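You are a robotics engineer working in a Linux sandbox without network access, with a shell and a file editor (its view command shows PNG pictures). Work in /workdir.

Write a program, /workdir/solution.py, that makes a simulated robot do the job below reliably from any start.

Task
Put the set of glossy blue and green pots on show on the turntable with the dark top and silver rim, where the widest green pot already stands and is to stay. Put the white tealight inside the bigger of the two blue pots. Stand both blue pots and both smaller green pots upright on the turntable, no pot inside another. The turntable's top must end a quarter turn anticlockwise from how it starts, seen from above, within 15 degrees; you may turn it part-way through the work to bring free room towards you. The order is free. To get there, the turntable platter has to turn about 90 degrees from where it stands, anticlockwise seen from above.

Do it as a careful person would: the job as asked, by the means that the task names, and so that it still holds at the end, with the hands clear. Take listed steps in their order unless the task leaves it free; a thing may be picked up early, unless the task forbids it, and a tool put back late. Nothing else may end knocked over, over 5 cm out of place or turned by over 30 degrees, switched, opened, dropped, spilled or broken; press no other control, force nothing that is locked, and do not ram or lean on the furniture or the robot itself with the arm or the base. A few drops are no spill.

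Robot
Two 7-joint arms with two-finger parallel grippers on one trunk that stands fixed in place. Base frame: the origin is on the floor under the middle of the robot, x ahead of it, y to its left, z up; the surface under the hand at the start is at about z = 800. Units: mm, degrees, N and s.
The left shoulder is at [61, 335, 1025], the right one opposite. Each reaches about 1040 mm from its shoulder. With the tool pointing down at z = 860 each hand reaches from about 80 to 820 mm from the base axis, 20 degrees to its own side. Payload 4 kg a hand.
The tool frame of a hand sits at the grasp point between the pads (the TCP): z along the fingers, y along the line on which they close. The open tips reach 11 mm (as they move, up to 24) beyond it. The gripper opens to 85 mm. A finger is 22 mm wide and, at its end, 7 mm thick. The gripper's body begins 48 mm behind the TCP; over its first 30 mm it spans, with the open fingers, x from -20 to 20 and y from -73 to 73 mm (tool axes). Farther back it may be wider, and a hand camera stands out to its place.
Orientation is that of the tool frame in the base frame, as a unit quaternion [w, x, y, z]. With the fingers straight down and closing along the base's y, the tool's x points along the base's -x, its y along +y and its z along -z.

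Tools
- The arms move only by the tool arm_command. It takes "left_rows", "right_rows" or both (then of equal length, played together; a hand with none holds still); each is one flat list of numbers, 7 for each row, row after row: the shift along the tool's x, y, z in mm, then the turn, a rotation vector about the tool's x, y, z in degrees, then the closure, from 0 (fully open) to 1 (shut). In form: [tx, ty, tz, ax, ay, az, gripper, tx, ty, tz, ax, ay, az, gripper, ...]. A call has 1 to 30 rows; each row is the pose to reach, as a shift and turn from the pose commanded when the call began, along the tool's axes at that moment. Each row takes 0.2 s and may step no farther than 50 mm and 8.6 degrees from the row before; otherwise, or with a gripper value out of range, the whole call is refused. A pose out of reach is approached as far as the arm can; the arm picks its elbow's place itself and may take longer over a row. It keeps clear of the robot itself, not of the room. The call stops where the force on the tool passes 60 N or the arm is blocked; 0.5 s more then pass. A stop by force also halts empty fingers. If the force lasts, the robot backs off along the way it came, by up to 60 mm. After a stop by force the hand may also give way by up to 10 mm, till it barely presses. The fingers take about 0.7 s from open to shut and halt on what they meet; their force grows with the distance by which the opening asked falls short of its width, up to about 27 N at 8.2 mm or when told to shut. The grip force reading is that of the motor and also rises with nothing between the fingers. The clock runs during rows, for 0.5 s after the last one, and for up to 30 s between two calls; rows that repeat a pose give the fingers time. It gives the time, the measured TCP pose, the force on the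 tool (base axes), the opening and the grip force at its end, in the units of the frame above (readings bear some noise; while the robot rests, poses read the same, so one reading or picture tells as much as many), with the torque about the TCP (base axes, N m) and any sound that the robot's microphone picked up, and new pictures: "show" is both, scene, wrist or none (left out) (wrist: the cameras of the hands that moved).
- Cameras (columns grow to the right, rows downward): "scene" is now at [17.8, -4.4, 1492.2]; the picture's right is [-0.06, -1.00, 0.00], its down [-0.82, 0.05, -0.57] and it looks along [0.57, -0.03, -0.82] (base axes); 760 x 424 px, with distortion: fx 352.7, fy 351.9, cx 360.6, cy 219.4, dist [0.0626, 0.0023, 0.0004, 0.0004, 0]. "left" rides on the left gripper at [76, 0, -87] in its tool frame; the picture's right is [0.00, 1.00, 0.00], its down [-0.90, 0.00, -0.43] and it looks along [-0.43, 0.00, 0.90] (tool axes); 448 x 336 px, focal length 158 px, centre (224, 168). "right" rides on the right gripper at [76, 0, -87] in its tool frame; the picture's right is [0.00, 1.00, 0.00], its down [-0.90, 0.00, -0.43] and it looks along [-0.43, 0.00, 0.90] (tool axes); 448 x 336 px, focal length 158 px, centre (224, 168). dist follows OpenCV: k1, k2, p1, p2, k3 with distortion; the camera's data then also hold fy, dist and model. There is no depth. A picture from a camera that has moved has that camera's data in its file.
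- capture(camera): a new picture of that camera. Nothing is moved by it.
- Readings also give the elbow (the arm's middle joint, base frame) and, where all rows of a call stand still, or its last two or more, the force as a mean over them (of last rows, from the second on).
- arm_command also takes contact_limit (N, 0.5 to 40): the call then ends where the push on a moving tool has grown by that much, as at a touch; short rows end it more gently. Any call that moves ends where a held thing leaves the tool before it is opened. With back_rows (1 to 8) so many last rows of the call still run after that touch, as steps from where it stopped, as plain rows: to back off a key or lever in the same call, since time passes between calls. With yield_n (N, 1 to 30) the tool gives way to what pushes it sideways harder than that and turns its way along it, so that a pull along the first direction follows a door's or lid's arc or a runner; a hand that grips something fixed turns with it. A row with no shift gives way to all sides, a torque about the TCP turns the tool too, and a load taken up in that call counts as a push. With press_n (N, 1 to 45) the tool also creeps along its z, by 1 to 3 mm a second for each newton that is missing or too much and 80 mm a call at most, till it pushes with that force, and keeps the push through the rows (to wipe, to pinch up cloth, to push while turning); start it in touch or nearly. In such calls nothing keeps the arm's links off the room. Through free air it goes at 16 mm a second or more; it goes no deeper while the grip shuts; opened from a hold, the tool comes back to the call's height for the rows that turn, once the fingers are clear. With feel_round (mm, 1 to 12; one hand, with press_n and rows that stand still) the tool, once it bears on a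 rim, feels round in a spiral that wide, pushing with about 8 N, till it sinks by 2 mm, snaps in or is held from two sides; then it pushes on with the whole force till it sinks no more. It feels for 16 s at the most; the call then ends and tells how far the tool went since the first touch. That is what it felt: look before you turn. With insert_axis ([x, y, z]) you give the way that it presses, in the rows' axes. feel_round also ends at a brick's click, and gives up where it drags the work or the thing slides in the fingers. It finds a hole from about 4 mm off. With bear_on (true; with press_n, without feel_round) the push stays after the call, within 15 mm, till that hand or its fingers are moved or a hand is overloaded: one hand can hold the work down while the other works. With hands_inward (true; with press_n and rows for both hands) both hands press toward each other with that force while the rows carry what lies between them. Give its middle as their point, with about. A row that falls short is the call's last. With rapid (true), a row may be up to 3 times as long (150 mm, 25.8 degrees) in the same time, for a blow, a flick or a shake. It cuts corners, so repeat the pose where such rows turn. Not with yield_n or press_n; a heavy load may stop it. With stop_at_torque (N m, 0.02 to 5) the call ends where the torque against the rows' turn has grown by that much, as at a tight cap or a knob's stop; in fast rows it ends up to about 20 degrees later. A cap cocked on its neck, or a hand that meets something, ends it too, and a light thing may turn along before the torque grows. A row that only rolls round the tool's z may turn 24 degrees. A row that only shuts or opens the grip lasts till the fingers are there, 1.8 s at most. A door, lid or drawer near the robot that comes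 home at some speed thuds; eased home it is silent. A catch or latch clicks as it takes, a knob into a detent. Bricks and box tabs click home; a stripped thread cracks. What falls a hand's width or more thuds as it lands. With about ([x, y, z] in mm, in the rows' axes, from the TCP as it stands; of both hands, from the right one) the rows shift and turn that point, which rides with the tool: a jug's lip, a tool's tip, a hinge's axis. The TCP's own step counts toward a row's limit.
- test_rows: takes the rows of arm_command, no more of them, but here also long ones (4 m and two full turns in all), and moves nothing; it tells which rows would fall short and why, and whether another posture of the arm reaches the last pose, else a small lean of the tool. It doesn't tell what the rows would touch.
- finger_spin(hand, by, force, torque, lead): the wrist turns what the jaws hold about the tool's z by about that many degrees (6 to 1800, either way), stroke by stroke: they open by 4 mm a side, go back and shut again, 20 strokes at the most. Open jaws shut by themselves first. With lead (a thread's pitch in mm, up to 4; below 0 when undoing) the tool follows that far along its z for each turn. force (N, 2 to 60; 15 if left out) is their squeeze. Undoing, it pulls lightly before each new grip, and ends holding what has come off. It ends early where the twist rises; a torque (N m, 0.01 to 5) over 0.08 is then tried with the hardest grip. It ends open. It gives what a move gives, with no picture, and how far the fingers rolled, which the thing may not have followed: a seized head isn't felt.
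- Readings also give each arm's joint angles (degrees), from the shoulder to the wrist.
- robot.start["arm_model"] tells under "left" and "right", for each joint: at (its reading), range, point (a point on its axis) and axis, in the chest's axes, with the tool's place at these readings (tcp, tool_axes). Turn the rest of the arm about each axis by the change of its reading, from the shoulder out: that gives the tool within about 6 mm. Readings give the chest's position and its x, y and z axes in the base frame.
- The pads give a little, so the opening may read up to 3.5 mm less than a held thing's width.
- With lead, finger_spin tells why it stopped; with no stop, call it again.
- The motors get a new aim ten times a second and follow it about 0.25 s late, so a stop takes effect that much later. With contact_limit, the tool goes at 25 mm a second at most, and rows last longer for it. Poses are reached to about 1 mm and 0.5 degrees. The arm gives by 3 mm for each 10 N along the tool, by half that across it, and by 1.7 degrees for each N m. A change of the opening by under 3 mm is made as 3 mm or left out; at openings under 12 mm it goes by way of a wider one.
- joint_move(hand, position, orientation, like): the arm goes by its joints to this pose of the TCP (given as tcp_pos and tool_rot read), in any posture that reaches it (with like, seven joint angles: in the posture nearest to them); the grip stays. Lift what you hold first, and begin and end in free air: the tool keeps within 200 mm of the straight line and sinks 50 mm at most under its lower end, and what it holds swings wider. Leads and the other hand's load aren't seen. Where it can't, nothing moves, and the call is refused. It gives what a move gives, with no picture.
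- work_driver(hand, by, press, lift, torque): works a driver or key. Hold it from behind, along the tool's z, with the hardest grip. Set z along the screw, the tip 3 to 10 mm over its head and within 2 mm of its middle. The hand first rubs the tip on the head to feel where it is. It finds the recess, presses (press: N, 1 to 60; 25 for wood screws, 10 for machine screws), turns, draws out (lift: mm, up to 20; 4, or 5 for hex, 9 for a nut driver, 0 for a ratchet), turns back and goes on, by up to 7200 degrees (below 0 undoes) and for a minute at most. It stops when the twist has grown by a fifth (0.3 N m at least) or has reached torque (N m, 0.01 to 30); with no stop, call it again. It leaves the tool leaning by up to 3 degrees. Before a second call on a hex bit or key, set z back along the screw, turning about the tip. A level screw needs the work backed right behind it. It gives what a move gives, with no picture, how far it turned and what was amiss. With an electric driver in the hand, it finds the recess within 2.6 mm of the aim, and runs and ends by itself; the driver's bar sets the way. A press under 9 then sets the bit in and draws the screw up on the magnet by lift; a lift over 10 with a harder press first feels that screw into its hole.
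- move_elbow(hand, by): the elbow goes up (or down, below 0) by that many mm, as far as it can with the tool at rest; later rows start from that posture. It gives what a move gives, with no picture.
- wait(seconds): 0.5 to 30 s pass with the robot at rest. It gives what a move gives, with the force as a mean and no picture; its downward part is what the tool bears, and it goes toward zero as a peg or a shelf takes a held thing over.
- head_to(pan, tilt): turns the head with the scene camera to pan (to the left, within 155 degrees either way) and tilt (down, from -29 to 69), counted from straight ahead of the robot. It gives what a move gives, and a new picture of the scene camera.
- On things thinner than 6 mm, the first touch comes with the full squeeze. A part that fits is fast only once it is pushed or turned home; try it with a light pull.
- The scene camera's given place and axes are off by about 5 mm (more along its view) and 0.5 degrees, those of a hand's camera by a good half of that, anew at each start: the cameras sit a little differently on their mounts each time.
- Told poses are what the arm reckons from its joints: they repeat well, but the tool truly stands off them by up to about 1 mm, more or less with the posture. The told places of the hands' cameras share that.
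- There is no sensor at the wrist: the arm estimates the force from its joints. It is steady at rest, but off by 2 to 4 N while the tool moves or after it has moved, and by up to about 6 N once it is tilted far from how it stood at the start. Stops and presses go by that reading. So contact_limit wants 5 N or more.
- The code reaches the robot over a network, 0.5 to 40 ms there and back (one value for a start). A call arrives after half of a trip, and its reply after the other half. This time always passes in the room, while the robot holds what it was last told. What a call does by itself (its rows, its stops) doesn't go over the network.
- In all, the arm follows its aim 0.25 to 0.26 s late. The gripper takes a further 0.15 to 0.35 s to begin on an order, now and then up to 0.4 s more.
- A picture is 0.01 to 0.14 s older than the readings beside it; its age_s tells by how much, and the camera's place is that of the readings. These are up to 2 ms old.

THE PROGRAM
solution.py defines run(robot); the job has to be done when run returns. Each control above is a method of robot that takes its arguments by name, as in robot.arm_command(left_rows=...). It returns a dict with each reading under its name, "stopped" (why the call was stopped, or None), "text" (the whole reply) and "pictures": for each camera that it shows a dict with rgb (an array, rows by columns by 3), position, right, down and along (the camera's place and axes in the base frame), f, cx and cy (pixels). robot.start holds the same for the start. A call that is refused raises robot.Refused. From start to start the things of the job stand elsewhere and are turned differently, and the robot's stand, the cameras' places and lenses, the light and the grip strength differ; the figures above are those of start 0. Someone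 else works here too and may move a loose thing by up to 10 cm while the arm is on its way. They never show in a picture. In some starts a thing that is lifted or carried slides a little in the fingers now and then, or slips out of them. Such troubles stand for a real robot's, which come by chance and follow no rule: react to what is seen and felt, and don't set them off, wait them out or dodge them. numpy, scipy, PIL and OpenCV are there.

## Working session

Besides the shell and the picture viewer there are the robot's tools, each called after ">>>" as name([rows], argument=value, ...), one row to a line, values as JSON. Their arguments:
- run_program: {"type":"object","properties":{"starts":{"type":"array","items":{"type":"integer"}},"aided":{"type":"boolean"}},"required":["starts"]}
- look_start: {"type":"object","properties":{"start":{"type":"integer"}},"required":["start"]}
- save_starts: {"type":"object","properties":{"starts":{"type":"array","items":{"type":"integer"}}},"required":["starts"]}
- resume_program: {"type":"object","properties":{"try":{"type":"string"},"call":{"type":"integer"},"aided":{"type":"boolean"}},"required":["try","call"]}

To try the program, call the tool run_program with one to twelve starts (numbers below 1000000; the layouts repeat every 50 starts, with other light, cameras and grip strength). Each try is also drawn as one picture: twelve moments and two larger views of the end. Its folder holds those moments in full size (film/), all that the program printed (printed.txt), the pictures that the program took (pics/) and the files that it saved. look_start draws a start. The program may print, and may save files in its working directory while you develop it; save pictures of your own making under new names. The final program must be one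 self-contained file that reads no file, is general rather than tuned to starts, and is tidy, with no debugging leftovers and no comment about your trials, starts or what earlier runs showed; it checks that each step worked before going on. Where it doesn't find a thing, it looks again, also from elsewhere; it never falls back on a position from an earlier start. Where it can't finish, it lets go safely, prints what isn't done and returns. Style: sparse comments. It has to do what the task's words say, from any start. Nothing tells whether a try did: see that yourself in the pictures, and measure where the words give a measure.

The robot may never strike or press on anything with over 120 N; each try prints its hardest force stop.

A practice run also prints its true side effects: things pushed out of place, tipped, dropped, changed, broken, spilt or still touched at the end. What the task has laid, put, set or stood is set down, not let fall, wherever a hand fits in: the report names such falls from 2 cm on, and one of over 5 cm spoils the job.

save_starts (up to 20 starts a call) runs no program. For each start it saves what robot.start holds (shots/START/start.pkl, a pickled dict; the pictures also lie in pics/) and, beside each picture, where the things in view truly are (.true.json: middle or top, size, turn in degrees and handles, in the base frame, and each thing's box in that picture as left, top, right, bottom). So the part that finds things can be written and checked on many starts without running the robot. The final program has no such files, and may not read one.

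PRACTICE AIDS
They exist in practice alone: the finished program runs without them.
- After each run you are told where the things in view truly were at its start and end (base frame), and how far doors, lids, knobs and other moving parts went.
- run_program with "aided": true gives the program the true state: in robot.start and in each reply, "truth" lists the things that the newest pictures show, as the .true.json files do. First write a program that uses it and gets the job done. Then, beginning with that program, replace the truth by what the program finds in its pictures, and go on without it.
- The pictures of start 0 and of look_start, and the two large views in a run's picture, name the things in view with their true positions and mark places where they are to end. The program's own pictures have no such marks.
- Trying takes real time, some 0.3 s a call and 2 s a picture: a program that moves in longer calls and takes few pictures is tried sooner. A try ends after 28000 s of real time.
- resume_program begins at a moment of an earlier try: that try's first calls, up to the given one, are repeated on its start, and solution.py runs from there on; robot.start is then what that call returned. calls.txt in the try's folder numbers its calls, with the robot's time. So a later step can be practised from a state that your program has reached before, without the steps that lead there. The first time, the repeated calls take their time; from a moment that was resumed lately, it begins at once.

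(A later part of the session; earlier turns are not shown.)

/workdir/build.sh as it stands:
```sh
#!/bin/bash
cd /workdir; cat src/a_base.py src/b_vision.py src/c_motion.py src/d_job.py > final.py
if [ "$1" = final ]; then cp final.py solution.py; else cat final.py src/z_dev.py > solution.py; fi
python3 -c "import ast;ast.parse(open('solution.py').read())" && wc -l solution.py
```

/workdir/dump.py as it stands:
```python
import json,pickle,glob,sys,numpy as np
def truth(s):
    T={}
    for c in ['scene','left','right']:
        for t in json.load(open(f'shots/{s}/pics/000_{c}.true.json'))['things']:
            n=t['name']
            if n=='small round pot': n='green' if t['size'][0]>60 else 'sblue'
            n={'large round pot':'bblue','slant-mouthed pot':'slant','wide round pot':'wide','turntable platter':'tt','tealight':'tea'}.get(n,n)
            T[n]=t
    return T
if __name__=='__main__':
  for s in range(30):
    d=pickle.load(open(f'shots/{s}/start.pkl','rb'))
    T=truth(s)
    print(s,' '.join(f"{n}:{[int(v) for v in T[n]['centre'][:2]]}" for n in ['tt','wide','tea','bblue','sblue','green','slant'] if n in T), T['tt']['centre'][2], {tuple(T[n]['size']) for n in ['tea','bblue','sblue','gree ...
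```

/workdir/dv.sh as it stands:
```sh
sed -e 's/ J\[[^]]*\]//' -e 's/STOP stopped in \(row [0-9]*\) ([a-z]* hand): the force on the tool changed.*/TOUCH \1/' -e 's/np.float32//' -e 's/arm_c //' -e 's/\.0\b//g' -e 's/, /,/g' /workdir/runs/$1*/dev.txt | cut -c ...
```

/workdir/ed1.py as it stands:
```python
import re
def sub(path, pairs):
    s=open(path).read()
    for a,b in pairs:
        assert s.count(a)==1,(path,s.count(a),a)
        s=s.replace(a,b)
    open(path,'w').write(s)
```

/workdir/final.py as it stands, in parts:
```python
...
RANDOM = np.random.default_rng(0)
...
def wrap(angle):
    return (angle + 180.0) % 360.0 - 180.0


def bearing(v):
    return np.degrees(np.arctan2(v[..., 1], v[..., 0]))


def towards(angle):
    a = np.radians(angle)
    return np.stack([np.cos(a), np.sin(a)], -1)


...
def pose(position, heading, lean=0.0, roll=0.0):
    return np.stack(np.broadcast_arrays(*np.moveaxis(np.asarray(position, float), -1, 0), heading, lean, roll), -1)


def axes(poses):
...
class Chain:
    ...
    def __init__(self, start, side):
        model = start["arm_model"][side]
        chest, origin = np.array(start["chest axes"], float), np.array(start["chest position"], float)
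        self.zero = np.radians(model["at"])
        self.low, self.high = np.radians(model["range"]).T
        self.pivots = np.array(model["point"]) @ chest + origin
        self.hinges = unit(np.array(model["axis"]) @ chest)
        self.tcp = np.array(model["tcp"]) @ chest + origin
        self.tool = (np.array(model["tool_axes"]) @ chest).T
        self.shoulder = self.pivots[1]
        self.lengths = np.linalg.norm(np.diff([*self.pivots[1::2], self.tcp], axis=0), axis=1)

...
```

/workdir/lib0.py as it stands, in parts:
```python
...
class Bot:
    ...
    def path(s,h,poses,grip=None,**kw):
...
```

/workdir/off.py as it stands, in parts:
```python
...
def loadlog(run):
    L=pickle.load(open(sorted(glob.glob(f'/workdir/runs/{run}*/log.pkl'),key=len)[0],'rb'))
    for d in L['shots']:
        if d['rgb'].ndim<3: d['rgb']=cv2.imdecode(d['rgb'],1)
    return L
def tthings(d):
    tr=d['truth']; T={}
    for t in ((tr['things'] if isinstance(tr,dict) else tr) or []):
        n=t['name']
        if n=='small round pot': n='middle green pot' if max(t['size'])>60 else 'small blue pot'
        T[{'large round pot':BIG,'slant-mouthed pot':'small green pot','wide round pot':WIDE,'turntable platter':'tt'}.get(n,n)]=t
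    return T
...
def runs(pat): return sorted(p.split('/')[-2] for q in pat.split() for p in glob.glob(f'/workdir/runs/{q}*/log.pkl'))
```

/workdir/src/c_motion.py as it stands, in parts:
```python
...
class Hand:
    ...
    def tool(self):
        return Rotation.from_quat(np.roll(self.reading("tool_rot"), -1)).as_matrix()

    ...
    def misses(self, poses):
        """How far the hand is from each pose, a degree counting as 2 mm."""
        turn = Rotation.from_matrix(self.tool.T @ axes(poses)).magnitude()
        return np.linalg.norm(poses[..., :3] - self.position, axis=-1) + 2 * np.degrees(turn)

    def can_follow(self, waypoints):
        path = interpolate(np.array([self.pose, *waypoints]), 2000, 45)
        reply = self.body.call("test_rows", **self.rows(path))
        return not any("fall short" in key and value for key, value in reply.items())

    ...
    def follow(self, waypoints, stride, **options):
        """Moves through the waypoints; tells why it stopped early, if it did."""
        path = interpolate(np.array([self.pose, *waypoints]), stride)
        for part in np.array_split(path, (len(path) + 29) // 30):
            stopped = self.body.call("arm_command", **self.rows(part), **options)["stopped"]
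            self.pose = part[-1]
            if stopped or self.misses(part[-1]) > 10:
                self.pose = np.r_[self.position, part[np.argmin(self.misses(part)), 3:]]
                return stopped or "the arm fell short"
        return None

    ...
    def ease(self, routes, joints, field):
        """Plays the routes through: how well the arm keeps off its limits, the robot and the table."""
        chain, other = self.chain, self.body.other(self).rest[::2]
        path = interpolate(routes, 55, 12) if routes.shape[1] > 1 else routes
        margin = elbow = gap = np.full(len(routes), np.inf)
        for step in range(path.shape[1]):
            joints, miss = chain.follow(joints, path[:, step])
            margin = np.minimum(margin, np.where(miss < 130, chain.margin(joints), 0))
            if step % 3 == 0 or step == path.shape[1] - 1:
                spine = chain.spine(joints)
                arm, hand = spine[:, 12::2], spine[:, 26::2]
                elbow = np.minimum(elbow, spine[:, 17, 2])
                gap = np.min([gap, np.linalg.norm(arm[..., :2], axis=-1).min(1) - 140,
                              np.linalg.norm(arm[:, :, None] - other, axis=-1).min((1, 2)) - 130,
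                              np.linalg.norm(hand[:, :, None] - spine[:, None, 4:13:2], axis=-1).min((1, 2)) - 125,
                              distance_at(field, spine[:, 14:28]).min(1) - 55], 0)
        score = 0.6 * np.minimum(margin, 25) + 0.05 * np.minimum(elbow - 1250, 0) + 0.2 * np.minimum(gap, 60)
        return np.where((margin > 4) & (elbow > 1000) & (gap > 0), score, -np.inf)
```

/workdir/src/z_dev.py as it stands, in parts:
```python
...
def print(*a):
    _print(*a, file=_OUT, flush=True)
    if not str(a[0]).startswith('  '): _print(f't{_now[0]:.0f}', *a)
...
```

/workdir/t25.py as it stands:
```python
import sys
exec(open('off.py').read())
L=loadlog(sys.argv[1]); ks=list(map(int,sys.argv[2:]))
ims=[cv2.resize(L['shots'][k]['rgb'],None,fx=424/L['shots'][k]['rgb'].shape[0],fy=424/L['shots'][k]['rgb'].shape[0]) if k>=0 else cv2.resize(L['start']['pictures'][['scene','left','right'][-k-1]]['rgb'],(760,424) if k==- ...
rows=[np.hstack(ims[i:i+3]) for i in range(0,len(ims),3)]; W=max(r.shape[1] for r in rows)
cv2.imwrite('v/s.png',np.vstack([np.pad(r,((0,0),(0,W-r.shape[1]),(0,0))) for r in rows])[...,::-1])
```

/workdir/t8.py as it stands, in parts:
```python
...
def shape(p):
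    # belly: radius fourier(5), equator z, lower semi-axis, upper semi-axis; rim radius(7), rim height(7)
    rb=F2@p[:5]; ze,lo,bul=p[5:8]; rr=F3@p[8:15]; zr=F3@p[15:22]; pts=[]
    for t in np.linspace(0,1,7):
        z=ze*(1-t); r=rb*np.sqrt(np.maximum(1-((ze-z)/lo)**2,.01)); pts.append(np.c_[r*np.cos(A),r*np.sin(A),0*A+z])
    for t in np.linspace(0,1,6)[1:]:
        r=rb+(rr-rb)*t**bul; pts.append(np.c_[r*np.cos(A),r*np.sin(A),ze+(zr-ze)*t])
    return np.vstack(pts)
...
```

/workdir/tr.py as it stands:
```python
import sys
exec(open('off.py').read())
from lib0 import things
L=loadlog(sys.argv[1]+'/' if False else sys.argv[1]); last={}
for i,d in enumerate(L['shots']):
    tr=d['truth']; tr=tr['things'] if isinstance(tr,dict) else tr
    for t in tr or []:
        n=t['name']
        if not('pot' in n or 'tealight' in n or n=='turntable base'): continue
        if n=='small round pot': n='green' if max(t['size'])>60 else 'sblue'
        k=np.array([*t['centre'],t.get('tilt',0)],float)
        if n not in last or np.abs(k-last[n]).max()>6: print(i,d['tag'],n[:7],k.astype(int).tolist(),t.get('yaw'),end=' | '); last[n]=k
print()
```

```bash
cd /workdir; ./dv.sh 020_start24 200 | grep -m1 -B13 -A6 Looking | grep -v 'shot\|plans'; python3 tr.py 020_start24 | cut -c1-900; echo; ./dv.sh 020_start26 260 | grep -m1 -B18 -A12 Looking | grep -v 'shot\|plans'; grep -m3 -B1 -A1 -n 'Looking' runs/020_start26/dev.txt | cut -c1-250
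```

```text
  #55 joint r t89 p[336.7,288.8,1085.3] w84.7 el1404 F[0.3,-0.3,-1.8]  
   route right ['middle green pot'] room [26.1] [[352,347,824,75,42,0],[801,-43,949,4,42,0]]
  #57 r t91 p[335.9,289.8,891.9] w84.7 el1348 F[0.8,0.2,-0.4]  
   locate middle green pot ([350.5,355.8,800],0.93,None,'err',[0.5,1.8],21,'up',0.28)
  #59 r t92 p[340,315.3,864.6] w84.7 el1324 F[1,0.2,-1.2]  
   locate middle green pot ([350.5,355.4,800],0.94,None,'err',[0.5,1.4],21,'up',0.3)
  #61 r t95 p[349.8,351.2,823.3] w84.7 el1284 F[0.4,-0.4,-0.3]  
   locate middle green pot ([349.8,355.4,800],0.95,None,'err',[-0.2,1.4],21,'up',0.37)
  #63 r t98 p[349.8,351,823.9] w62.3 el1284 F[0.8,-0.7,0.8]  
  #64 r t99 p[349.3,351.1,903.6] w51.1 el1325 F[0.1,-1.5,-1.8] STOP stopped in row 3 (right hand): the held thing left the tool; the commanded pose is now the measured one 
Looking again: stopped in row 3 (right hand): the held thing left the tool; the commanded pose is now the measured one.
  #65 r t100 p[349.4,351.1,903.7] w0 el1325 F[0,-1.3,-1.8]  {'heard': 'crash'}
  #66 r t102 p[338.4,311.7,948.2] w0 el1362 F[-0.1,-0.7,-0.7]  
  #67 r t103 p[338.6,311.9,948.2] w85.1 el1362 F[-0.4,-0.6,-0.7]  
  #68 r t104 p[339.3,311.9,1085.3] w85.1 el1394 F[-0.3,-1.1,-0.2]  
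  #69 joint r t109 p[329.9,-620.2,1164.6] w85.1 el1382 F[-1,0.8,-0.6]  
0 #3 tealigh [309, -224, 808, 0] -113.0 | 0 #3 large r [307, -12, 827, 0] 72.0 | 0 #3 green [350, 354, 821, 0] 21.0 | 0 #3 sblue [312, 500, 821, 0] 103.0 | 0 #3 slant-m [490, -132, 818, 0] 144.0 | 3 #7 wide ro [953, 33, 952, 0] -98.0 | 3 #7 turntab [880, 0, 851, 0] -90.0 | 7 #19 tealigh [295, 52, 887, 0] -112.0 | 8 #23 tealigh [307, -4, 876, 0] -112.0 | 9 #31 tealigh [306, -14, 813, 0] -106.0 | 13 #45 tealigh [794, -195, 1001, 0] -178.0 | 13 #45 large r [795, -195, 1015, 0] -1.0 | 14 #52 tealigh [887, -85, 938, 0] -178.0 | 14 #52 large r [888, -85, 952, 0] 0.0 | 19 #70 green [8139, -2004, -59983, 34] 81.0 | 106 #286 tealigh [965, 5, 938, 0] -89.0 | 106 #286 large r [965, 6, 952, 0] 89.0 | 106 #286 wide ro [848, 73, 952, 0] -9.0 | 110 #298 sblue [731, -154, 1010, 0] 63.0 | 111 #305 sblue [836, -77, 946, 0] 63.0 | 116 #319 slant-m [669, -44, 1005, 0] -162.0 | 117 #326 slant-m [793, -1, 943

  #64 r t111 p[784.8,-91.5,1015.8] w71.8 el1269 F[0,1,0.5]  
  #65 r t113 p[784.6,-91,973.9] w71.8 el1263 F[1.7,1.3,1.5]  
  #66 r t117 p[786.1,-91,953.4] w71.8 el1260 F[1.5,0,3.3] TOUCH row 16
  #67 r t118 p[785.8,-91,953.2] w84.7 el1260 F[1.4,0.1,2.7]  
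  #68 r t119 p[770,-123,1007.7] w84.7 el1288 F[-0.3,1.3,1.8]  
  #69 r t120 p[770,-123.1,1007.9] w84.7 el1288 F[-0.2,1.4,2]  
   locate big blue pot ([785.4,-87.9,925],0.94,172,'err',[-0.6,1.1],173,'up',0.28)
  #71 r t123 p[566.3,-100.2,1085.9] w84.7 el1442 F[0.8,-0.5,1.3]  
   inspect [780.5,-2.2] err [1,-2] turn 1.1 {'wide gree': [2,0],'big blue ': [-0,1]}
  #73 joint r t130 p[320.4,-53,1085.5] w84.7 el1428 F[1.4,1.9,0.8]  
   route right ['middle green pot'] room [25.9] [[291,-18,825,130,30,0],[703,-46,950,5,30,0]]
  #75 r t131 p[320.3,-53,901.7] w84.7 el1382 F[2.5,1.7,2.8]  
   locate middle green pot ([259.4,33.7,800],0.96,None,'err',[0.4,-0.3],-86,'up',0.27)
Looking again: the middle green pot has been moved.
  #77 r t133 p[340.4,-75.8,955.3] w84.7 el1399 F[1,1.6,1.7]  
  #78 r t133 p[340.2,-75.4,955.2] w84.7 el1399 F[1,1.6,1.7]  
  #79 r t135 p[339.8,-75.7,1085.1] w84.7 el1425 F[1.8,1.9,0.9]  
  #80 joint r t138 p[285.5,-3.5,1084.9] w84.7 el1432 F[1.9,1.1,1.4]  
   route right ['middle green pot'] room [25.9] [[261,31,825,126,29,0],[703,-46,950,3,29,0]]
  #82 r t139 p[286.8,-5,903.3] w84.7 el1387 F[2.4,1.8,1.3]  
   locate middle green pot ([252.9,43.5,800],0.96,None,'err',[0.9,-0.5],-86,'up',0.27)
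  #84 r t140 p[271.1,19.3,873.7] w84.7 el1374 F[1.5,-0.1,1.7]  
108-   locate middle green pot ([259.4, 33.7, 800.0], 0.96, None, 'err', [0.4, -0.3], -86.0, 'up', 0.27)
109:Looking again: the middle green pot has been moved.
110-  #77 arm_c r t133 p[340.4, -75.8, 955.3] w84.7 el1399 J[-10, 28, -41, 105, -14, 60, 109] F[1.0, 1.6, 1.7]  
--
216-  #155 arm_c l t280 p[431.7, -158.2, 952.2] w50.9 el1350 J[101, 39, 59, 105, 135, -19, -172] F[1.3, -1.2, -0.8]  
217:Looking again: the arm fell short.
218-  #156 arm_c l t281 p[431.8, -157.8, 951.6] w50.9 el1350 J[101, 39, 59, 105, 135, -19, -171] F[1.4, -1.1, -0.8]  
219-  #157 arm_command REFUSED row 1 steps farther than a row can; nothing moved
220:Looking again: arm_command was refused: row 1 steps farther than a row can; nothing moved.
221-  #158 arm_c l t282 p[431.8, -157.9, 951.7] w50.9 el1350 J[101, 39, 59, 105, 135, -19, -171] F[1.4, -1.3, -0.7]  
```

```bash
cd /workdir; cat > t29.py <<'E'
exec(open('off.py').read())
for r in runs('01 02'):
    try: L=loadlog(r)
    except Exception: continue
    prev=None
    for n,name,kw,rec in L['calls']:
        if name=='arm_command' and rec['stopped'] and 'held thing' in rec['stopped']:
            h='left' if 'left_rows' in kw else 'right'
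            k=[c for c in L['calls'] if c[0]<n and c[1]=='arm_command' and len(c[2].get(h+'_rows',[]))==7 and c[2][h+'_rows'][-1]>0.55][-1]
            print(r,n,h,'grip at',k[3][h+'_tcp_pos'],k[3][h+'_gripper_width'],k[3][h+'_grasp_force'],'calls since',n-k[0],'dt',round(rec['time_s']-k[3]['time_s'],1),'at',rec[h+'_tcp_pos'],rec['stopped'][11:17],{a:b for a,b in rec.items() if 'sound' in a})
E
python3 t29.py
```

```text
012_start1 123 right grip at [399.2, 38.9, 826.1] 51.2 26.0 calls since 1 dt 1.3 at [400.6, 39.4, 906.4] row 3  {}
012_start5 123 right grip at [382.0, -231.3, 825.9] 50.8 44.2 calls since 1 dt 1.5 at [381.2, -233.0, 906.0] row 3  {}
015_start6 18 right grip at [400.9, -328.4, 831.6] 37.3 34.9 calls since 2 dt 3.0 at [346.6, -140.1, 909.8] row 7  {}
018_start21 43 right grip at [261.0, -174.8, 828.4] 71.1 36.8 calls since 1 dt 1.3 at [260.6, -175.5, 908.1] row 3  {}
018_start21 134 right grip at [430.4, 361.9, 826.2] 51.7 36.9 calls since 1 dt 1.4 at [430.4, 360.9, 905.6] row 3  {}
018_start22 65 right grip at [441.5, 49.4, 826.1] 60.8 41.8 calls since 2 dt 1.9 at [451.9, 42.0, 911.2] row 1  {}
020_start24 64 right grip at [349.8, 351.0, 823.9] 62.3 28.0 calls since 1 dt 1.2 at [349.3, 351.1, 903.6] row 3  {}
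020_start25 65 right grip at [301.1, 210.9, 824.9] 60.7 26.9 calls since 2 dt 1.8 at [313.1, 202.3, 908.4] row 1  {}
020_start25 90 right grip at [297.6, 228.2, 825.6] 60.7 26.9 calls since 1 dt 1.3 at [297.5, 228.1, 904.2] row 3  {}
020_start25 159 right grip at [374.1, 314.6, 826.1] 55.5 26.6 calls since 1 dt 1.2 at [373.6, 315.4, 906.0] row 3  {}
```

```bash
cd /workdir; python3 t25.py 020_start24 18 19 20; cat > e.py <<'E'
exec(open('off.py').read())
L=loadlog('020_start24')
for i in range(18,26):
    d=L['shots'][i]; t=tthings(d).get('middle green pot'); c=[c for c in L['calls'] if c[0]==d['n']][0]
    print(i,d['cam'],c[3].get('time_s'),t)
for c in L['calls'][62:66]: print(c[0],{k:v for k,v in c[3].items() if k.startswith('right_g') or k in('heard','time_s')})
E
python3 e.py; ./dv.sh 020_start26 260 | grep -B14 -A1 'fell short' | grep -v 'shot\|plans'; grep -B6 'fell short' runs/020_start26/dev.txt | grep -o 'J\[[^]]*\]'
```

```text
18 right None {'name': 'small round pot', 'centre': [350.0, 354.0, 821.0], 'size': [62.0, 63.0, 41.0], 'yaw': 21.0, 'tilt': 0, 'foot_top_z': [800.0, 841.0]}
19 scene None {'name': 'small round pot', 'centre': [8139.0, -2004.0, -59983.0], 'size': [62.0, 63.0, 41.0], 'yaw': 81.0, 'tilt': 34, 'foot_top_z': [-60022.0, -59943.0]}
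20 left None {'name': 'small round pot', 'centre': [8139.0, -2004.0, -59983.0], 'size': [62.0, 63.0, 41.0], 'yaw': 81.0, 'tilt': 34, 'foot_top_z': [-60022.0, -59943.0]}
21 right None None
22 left None None
23 right None None
24 left None None
25 right None None
63 {'time_s': 97.9, 'right_gripper_width': 62.3, 'right_grasp_force': 28.0}
64 {'time_s': 99.1, 'right_gripper_width': 51.1, 'right_grasp_force': 0.0}
65 {'time_s': 100.3, 'right_gripper_width': 0.0, 'right_grasp_force': 21.8, 'heard': 'crash'}
66 {'time_s': 101.7, 'right_gripper_width': 0.0, 'right_grasp_force': 22.2}
  #145 joint l t266 p[305.8,-183.7,1085.1] w85.1 el1425 F[2.4,0.6,0.1]  
   route left ['small green pot'] room [12.6] [[332,-236,826,-63,40,0],[688,-9,951,16,40,0]]
  #147 l t270 p[305.1,-185.4,894.7] w85.1 el1385 F[1.2,0.6,1.1]  
   locate small green pot ([337.3,-245.7,800],0.96,None,'err',[1.3,0.3],-179,'up',0.52)
  #149 l t271 p[319.3,-209.1,867] w85.1 el1360 F[-0.3,2,1]  
   locate small green pot ([337.3,-245.7,800],0.96,None,'err',[1.3,0.3],-179,'up',0.49)
  #151 l t273 p[334.4,-240.2,827.2] w85.1 el1320 F[1.1,-0.2,0.6]  
   locate small green pot ([337.4,-246.4,800],0.96,None,'err',[1.4,-0.4],-179,'up',0.44)
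  #153 l t276 p[334.7,-240.1,827.4] w51.3 el1320 F[1.2,-0.6,3.1]  
  #154 l t277 p[334.1,-241.1,905.6] w50.9 el1378 F[0.6,0.7,-1]  
  #155 l t280 p[431.7,-158.2,952.2] w50.9 el1350 F[1.3,-1.2,-0.8]  
Looking again: the arm fell short.
  #156 l t281 p[431.8,-157.8,951.6] w50.9 el1350 F[1.4,-1.1,-0.8]  
J[46, 46, -28, 109, 129, 22, -120]
J[46, 46, -28, 109, 129, 22, -120]
J[71, 33, 9, 106, 104, -4, -108]
J[101, 39, 59, 105, 135, -19, -172]
```

View /workdir/v/s.png

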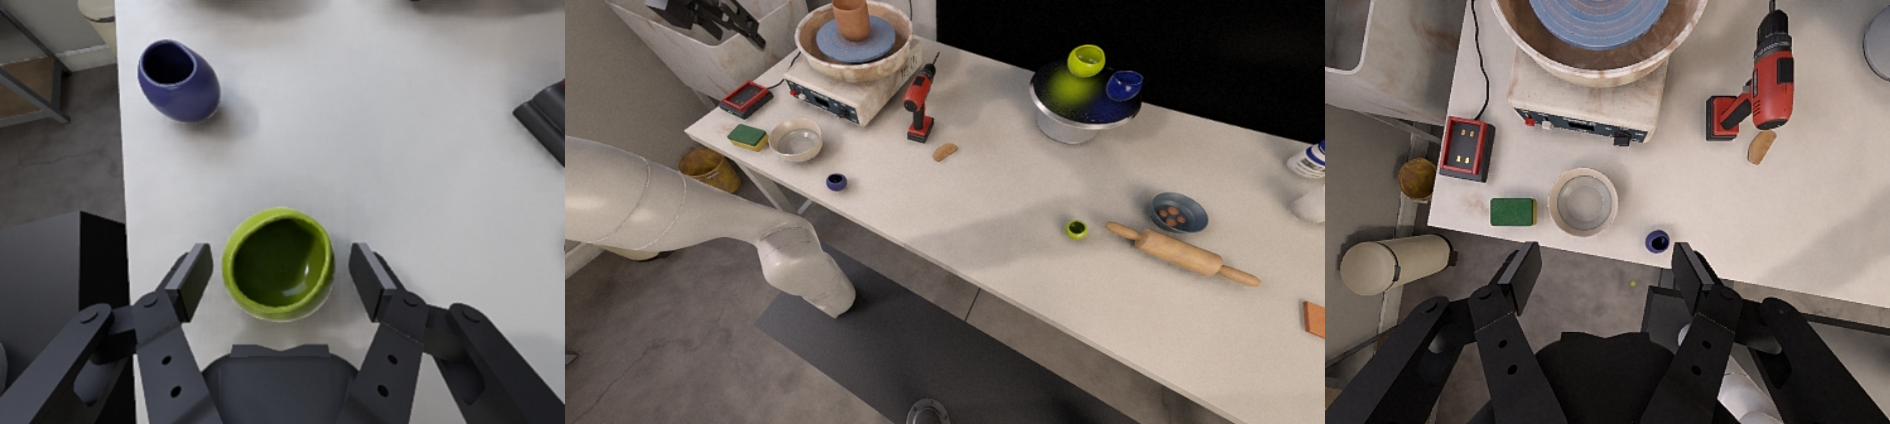

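```bash
cd /workdir; grep -B4 "route left \['small green" runs/020_start26/dev.txt | cut -c1-200; cat > t30.py <<'E'
import re
exec(open('off.py').read())
for r in runs('017 018 020'):
    out=[];cur=None
    for line in open(f'runs/{r}/dev.txt'):
        m=re.match(r"\s+route (\w+) \[(.*?)\] room \[(.*?)\]",line)
        if m: cur=[m[1][0]+':'+(m[2][1:9].replace(' ','') or 'peek'),m[3],[]]; out.append(cur)
        elif 'joint' in line: cur=None
        elif cur and 'J[' in line: cur[2].append(eval(re.search(r'J(\[.*?\])',line)[1]))
    if r.endswith('12'):
        L=loadlog(r); print(L['start']['arm_model']['left']['range']); 
    rng=np.array(loadlog('017_start12')['start']['arm_model']['left']['range']) if r.endswith('12') else rng
    print(r,' '.join(f"{n}/{float(g):.0f}/w{np.abs(np.array(q)[:,5]).min()}/m{np.minimum(np.array(q)-rng[:,0],rng[:,1]-np.array(q)).min():.0f}" for n,g,q in out if q and 'peek' not in n))
E
python3 t30.py
```

```text
   plans left 109 30.9 1.0s
   plans right 80 29.2 0.7s
  #144 joint r t261 p[329.7, -620.2, 1164.7] w84.7 el1428 J[28, -17, 70, 94, 3, 71, 33] F[0.7, -0.5, 2.4]  
  #145 joint l t266 p[305.8, -183.7, 1085.1] w85.1 el1425 J[22, 18, -56, 100, 39, 34, -34] F[2.4, 0.6, 0.1]  
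   route left ['small green pot'] room [12.6] [[332, -236, 826, -63, 40, 0], [688, -9, 951, 16, 40, 0]]
[[-175.0, 175.0], [-126.0, 126.0], [-175.0, 175.0], [2.0, 145.0], [-175.0, 175.0], [-117.0, 117.0], [-175.0, 175.0]]
017_start12 l:tealight/128/w43/m27 l:bigblue/18/w3/m26 r:middleg/26/w10/m36 r:middleg/26/w1/m32 r:middleg/26/w9/m40 l:platter'/32/w65/m17 r:smallbl/25/w12/m45 r:smallgr/15/w4/m28
017_start13 r:tealight/22/w48/m17 l:bigblue/18/w11/m25 r:middleg/26/w21/m44 l:platter'/32/w74/m11 r:smallbl/27/w22/m26 l:smallgr/12/w20/m40
017_start14 r:tealight/15/w29/m7 l:bigblue/18/w5/m27 r:middleg/26/w5/m41 r:platter'/18/w66/m13 r:smallbl/3/w0/m43 r:smallgr/13/w19/m33
017_start15 r:tealight/51/w45/m19 r:bigblue/19/w24/m25 r:middleg/26/w12/m28 l:platter'/36/w64/m23 r:smallbl/26/w24/m34 r:smallgr/14/w14/m34
017_start16 r:tealight/33/w41/m16 l:bigblue/18/w6/m35 r:middleg/24/w29/m33 l:platter'/36/w80/m14 r:smallbl/27/w1/m30 l:smallgr/14/w26/m29
017_start17 r:tealight/25/w81/m20 r:tealight/33/w38/m9 l:bigblue/18/w0/m35 l:middleg/25/w31/m27 l:middleg/26/w50/m34 r:middleg/26/w19/m29 l:platter'/14/w70/m5 r:smallbl/26/w0/m25 r:smallgr/13/w19/m22
018_start18 l:tealight/33/w20/m60 r:tealight/80/w44/m12 r:tealight/59/w27/m5 r:bigblue/23/w23/m21 r:middleg/25/w7/m31 l:platter'/26/w79/m12 r:smallbl/25/w20/m20 r:smallgr/15/w16/m23
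018_start19 l:tealight/54/w54/m32 r:bigblue/21/w32/m37 r:middleg/27/w3/m39 l:platter'/32/w65/m17 r:smallbl/26/w30/m39 r:smallgr/17/w66/m20 r:smallgr/15/w69/m14 r:smallgr/15/w15/m31
018_start20 l:tealight/42/w53/m24 r:bigblue/21/w26/m24 l:middleg/26/w14/m27 l:platter'/32/w72/m24 r:smallbl/26/w2/m25 r:smallgr/14/w27/m31
018_start21 l:tealight/31/w59/m28 r:bigblue/25/w54/m23 r:bigblue/24/w22/m29 r:middleg/26/w5/m25 l:platter'/32/w72/m12 r:smallbl/26/w11/m59 l:smallbl/29/w33/m25 r:smallbl/25/w31/m31 r:smallgr/16/w3/m23
018_start22 r:tealight/17/w42/m28 r:bigblue/19/w20/m36 r:middleg/25/w32/m31 r:middleg/26/w0/m27 l:platter'/45/w68/m10 r:smallbl/26/w2/m33 r:smallgr/14/w5/m25
018_start23 l:bigblue/26/w22/m42 l:tealight/40/w58/m26 r:bigblue/21/w21/m31 r:middleg/26/w9/m25 l:platter'/38/w68/m9 r:smallbl/26/w16/m44 r:smallgr/14/w14/m29
020_start18 l:tealight/31/w4/m26 l:tealight/64/w64/m20 r:bigblue/24/w23/m23 r:middleg/26/w2/m26 l:platter'/25/w80/m13 r:smallbl/24/w17/m18 r:smallgr/15/w41/m39
020_start20 l:tealight/47/w53/m24 r:bigblue/21/w23/m25 r:middleg/26/w48/m37 l:platter'/32/w71/m22 r:smallbl/26/w4/m33 r:smallgr/14/w36/m27
020_start24 l:tealight/102/w45/m31 r:bigblue/22/w25/m29 r:middleg/26/w0/m46 l:platter'/38/w65/m16 r:smallbl/27/w4/m53 r:smallgr/16/w21/m31
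020_start25 r:tealight/36/w37/m17 r:bigblue/18/w24/m24 r:middleg/25/w1/m30 r:middleg/25/w0/m30 r:middleg/26/w2/m29 l:platter'/38/w62/m23 r:smallbl/25/w9/m45 r:smallbl/25/w1/m39 r:smallgr/14/w21/m30
020_start26 l:tealight/24/w2/m32 l:tealight/55/w63/m24 r:bigblue/25/w19/m21 r:middleg/26/w49/m34 r:middleg/26/w19/m27 l:platter'/31/w79/m5 r:smallbl/25/w15/m32 l:smallgr/13/w4/m3
020_start27 r:tealight/13/w39/m15 r:bigblue/19/w17/m32 r:middleg/26/w9/m32 l:platter'/37/w65/m18 l:smallbl/21/w24/m27 r:smallgr/13/w22/m31
```

```bash
cd /workdir; cat > e.py <<'E'
from ed1 import sub
sub('src/c_motion.py',[
('''                self.pose = np.r_[self.position, part[np.argmin(self.misses(part)), 3:]]
''','''                self.pose = self.measured_pose(part[np.argmin(self.misses(part))])
'''),
('''    def can_follow(self''','''    def measured_pose(self, like):
        def mismatch(angles):
            return np.r_[(axes(pose(self.position, *angles)) - self.tool).ravel(), 0.002 * (angles - like[3:])]

        return pose(self.position, *least_squares(mismatch, like[3:]).x)

    def can_follow(self'''),
('''        margin = elbow = gap = np.full(len(routes), np.inf)
        for step in range(path.shape[1]):
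            joints, miss = chain.follow(joints, path[:, step])
''','''        margin = elbow = gap = np.full(len(routes), np.inf)
        travel = 0.0
        for step in range(path.shape[1]):
            before, (joints, miss) = joints, chain.follow(joints, path[:, step])
            travel += np.abs(joints - before).sum(1)
'''),
('''        return np.where((margin > 4) & (elbow > 1000) & (gap > 0), score, -np.inf)''',
'''        return np.where((margin > 4) & (elbow > 1000) & (gap > 0), score - 0.7 * travel, -np.inf)'''),
])
E
python3 e.py && ./build.sh; cat > e.py <<'E'
exec(open('off.py').read()); exec(open('src/c_motion.py').read())
class H(Hand):
    position=np.zeros(3); tool=None
    def __init__(s): pass
h=H(); w=[]
for k in range(300):
    like=pose(np.zeros(3),RANDOM.uniform(-200,200),RANDOM.choice([0,0,3,30,-47,90]),RANDOM.choice([0,0,90]))
    H.tool=axes(like)@Rotation.from_rotvec(RANDOM.normal(0,RANDOM.choice([0.3,3,12]),3),degrees=True).as_matrix()
    p=h.measured_pose(like); w.append((h.misses(like)/2,h.misses(p)/2,np.abs(p-like).max()))
w=np.array(w); print(w[np.argsort(-w[:,1])[:6]]); print(w[np.argsort(-w[:,2])[:3]])
E
python3 e.py
```

```text
1572 solution.py
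[[ 9.56  6.33 23.85]
 [ 7.55  6.18 19.53]
 [ 7.05  5.76 12.44]
 [ 7.03  5.29  3.08]
 [ 8.52  4.92 45.25]
 [ 5.84  4.69  3.65]]
[[ 31.06   3.47 103.07]
 [ 45.38   1.47  84.34]
 [ 21.62   2.82  78.27]]
```

```bash
cd /workdir; cat > e2.py <<'E'
from ed1 import sub
sub('src/c_motion.py',[
('''        def mismatch(angles):
            return np.r_[(axes(pose(self.position, *angles)) - self.tool).ravel(), 0.002 * (angles - like[3:])]

        return pose(self.position, *least_squares(mismatch, like[3:]).x)
''','''        """The pose that the hand has, with angles as near to those of like as may be."""
        like = pose(self.position, *like[3:])
        if self.misses(like) < 3:
            return like
        x, _, z = self.tool.T
        heading = like[3] + wrap(2 * (bearing(z) - like[3])) / 2
        lean = bearing(np.array([-z[2], z[:2] @ towards(heading)]))
        roll = bearing(x @ axes(pose(self.position, heading, lean)))
        return pose(self.position, heading, lean, like[5] + wrap(roll - like[5]))
'''),
])
E
python3 e2.py && ./build.sh; python3 e.py; grep -n least_squares src/*.py
```

```text
1577 solution.py
[[1.28 1.28 0.  ]
 [1.26 1.26 0.  ]
 [1.25 1.25 0.  ]
 [0.96 0.96 0.  ]
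 [0.91 0.91 0.  ]
 [0.91 0.91 0.  ]]
[[ 9.56  0.   92.64]
 [ 7.03  0.   91.22]
 [ 5.84  0.   89.87]]
src/a_base.py:15:from scipy.optimize import least_squares
```

```bash
cd /workdir; sed -i '/^from scipy.optimize import least_squares/d' src/a_base.py; ./build.sh
```

```text
1576 solution.py
```

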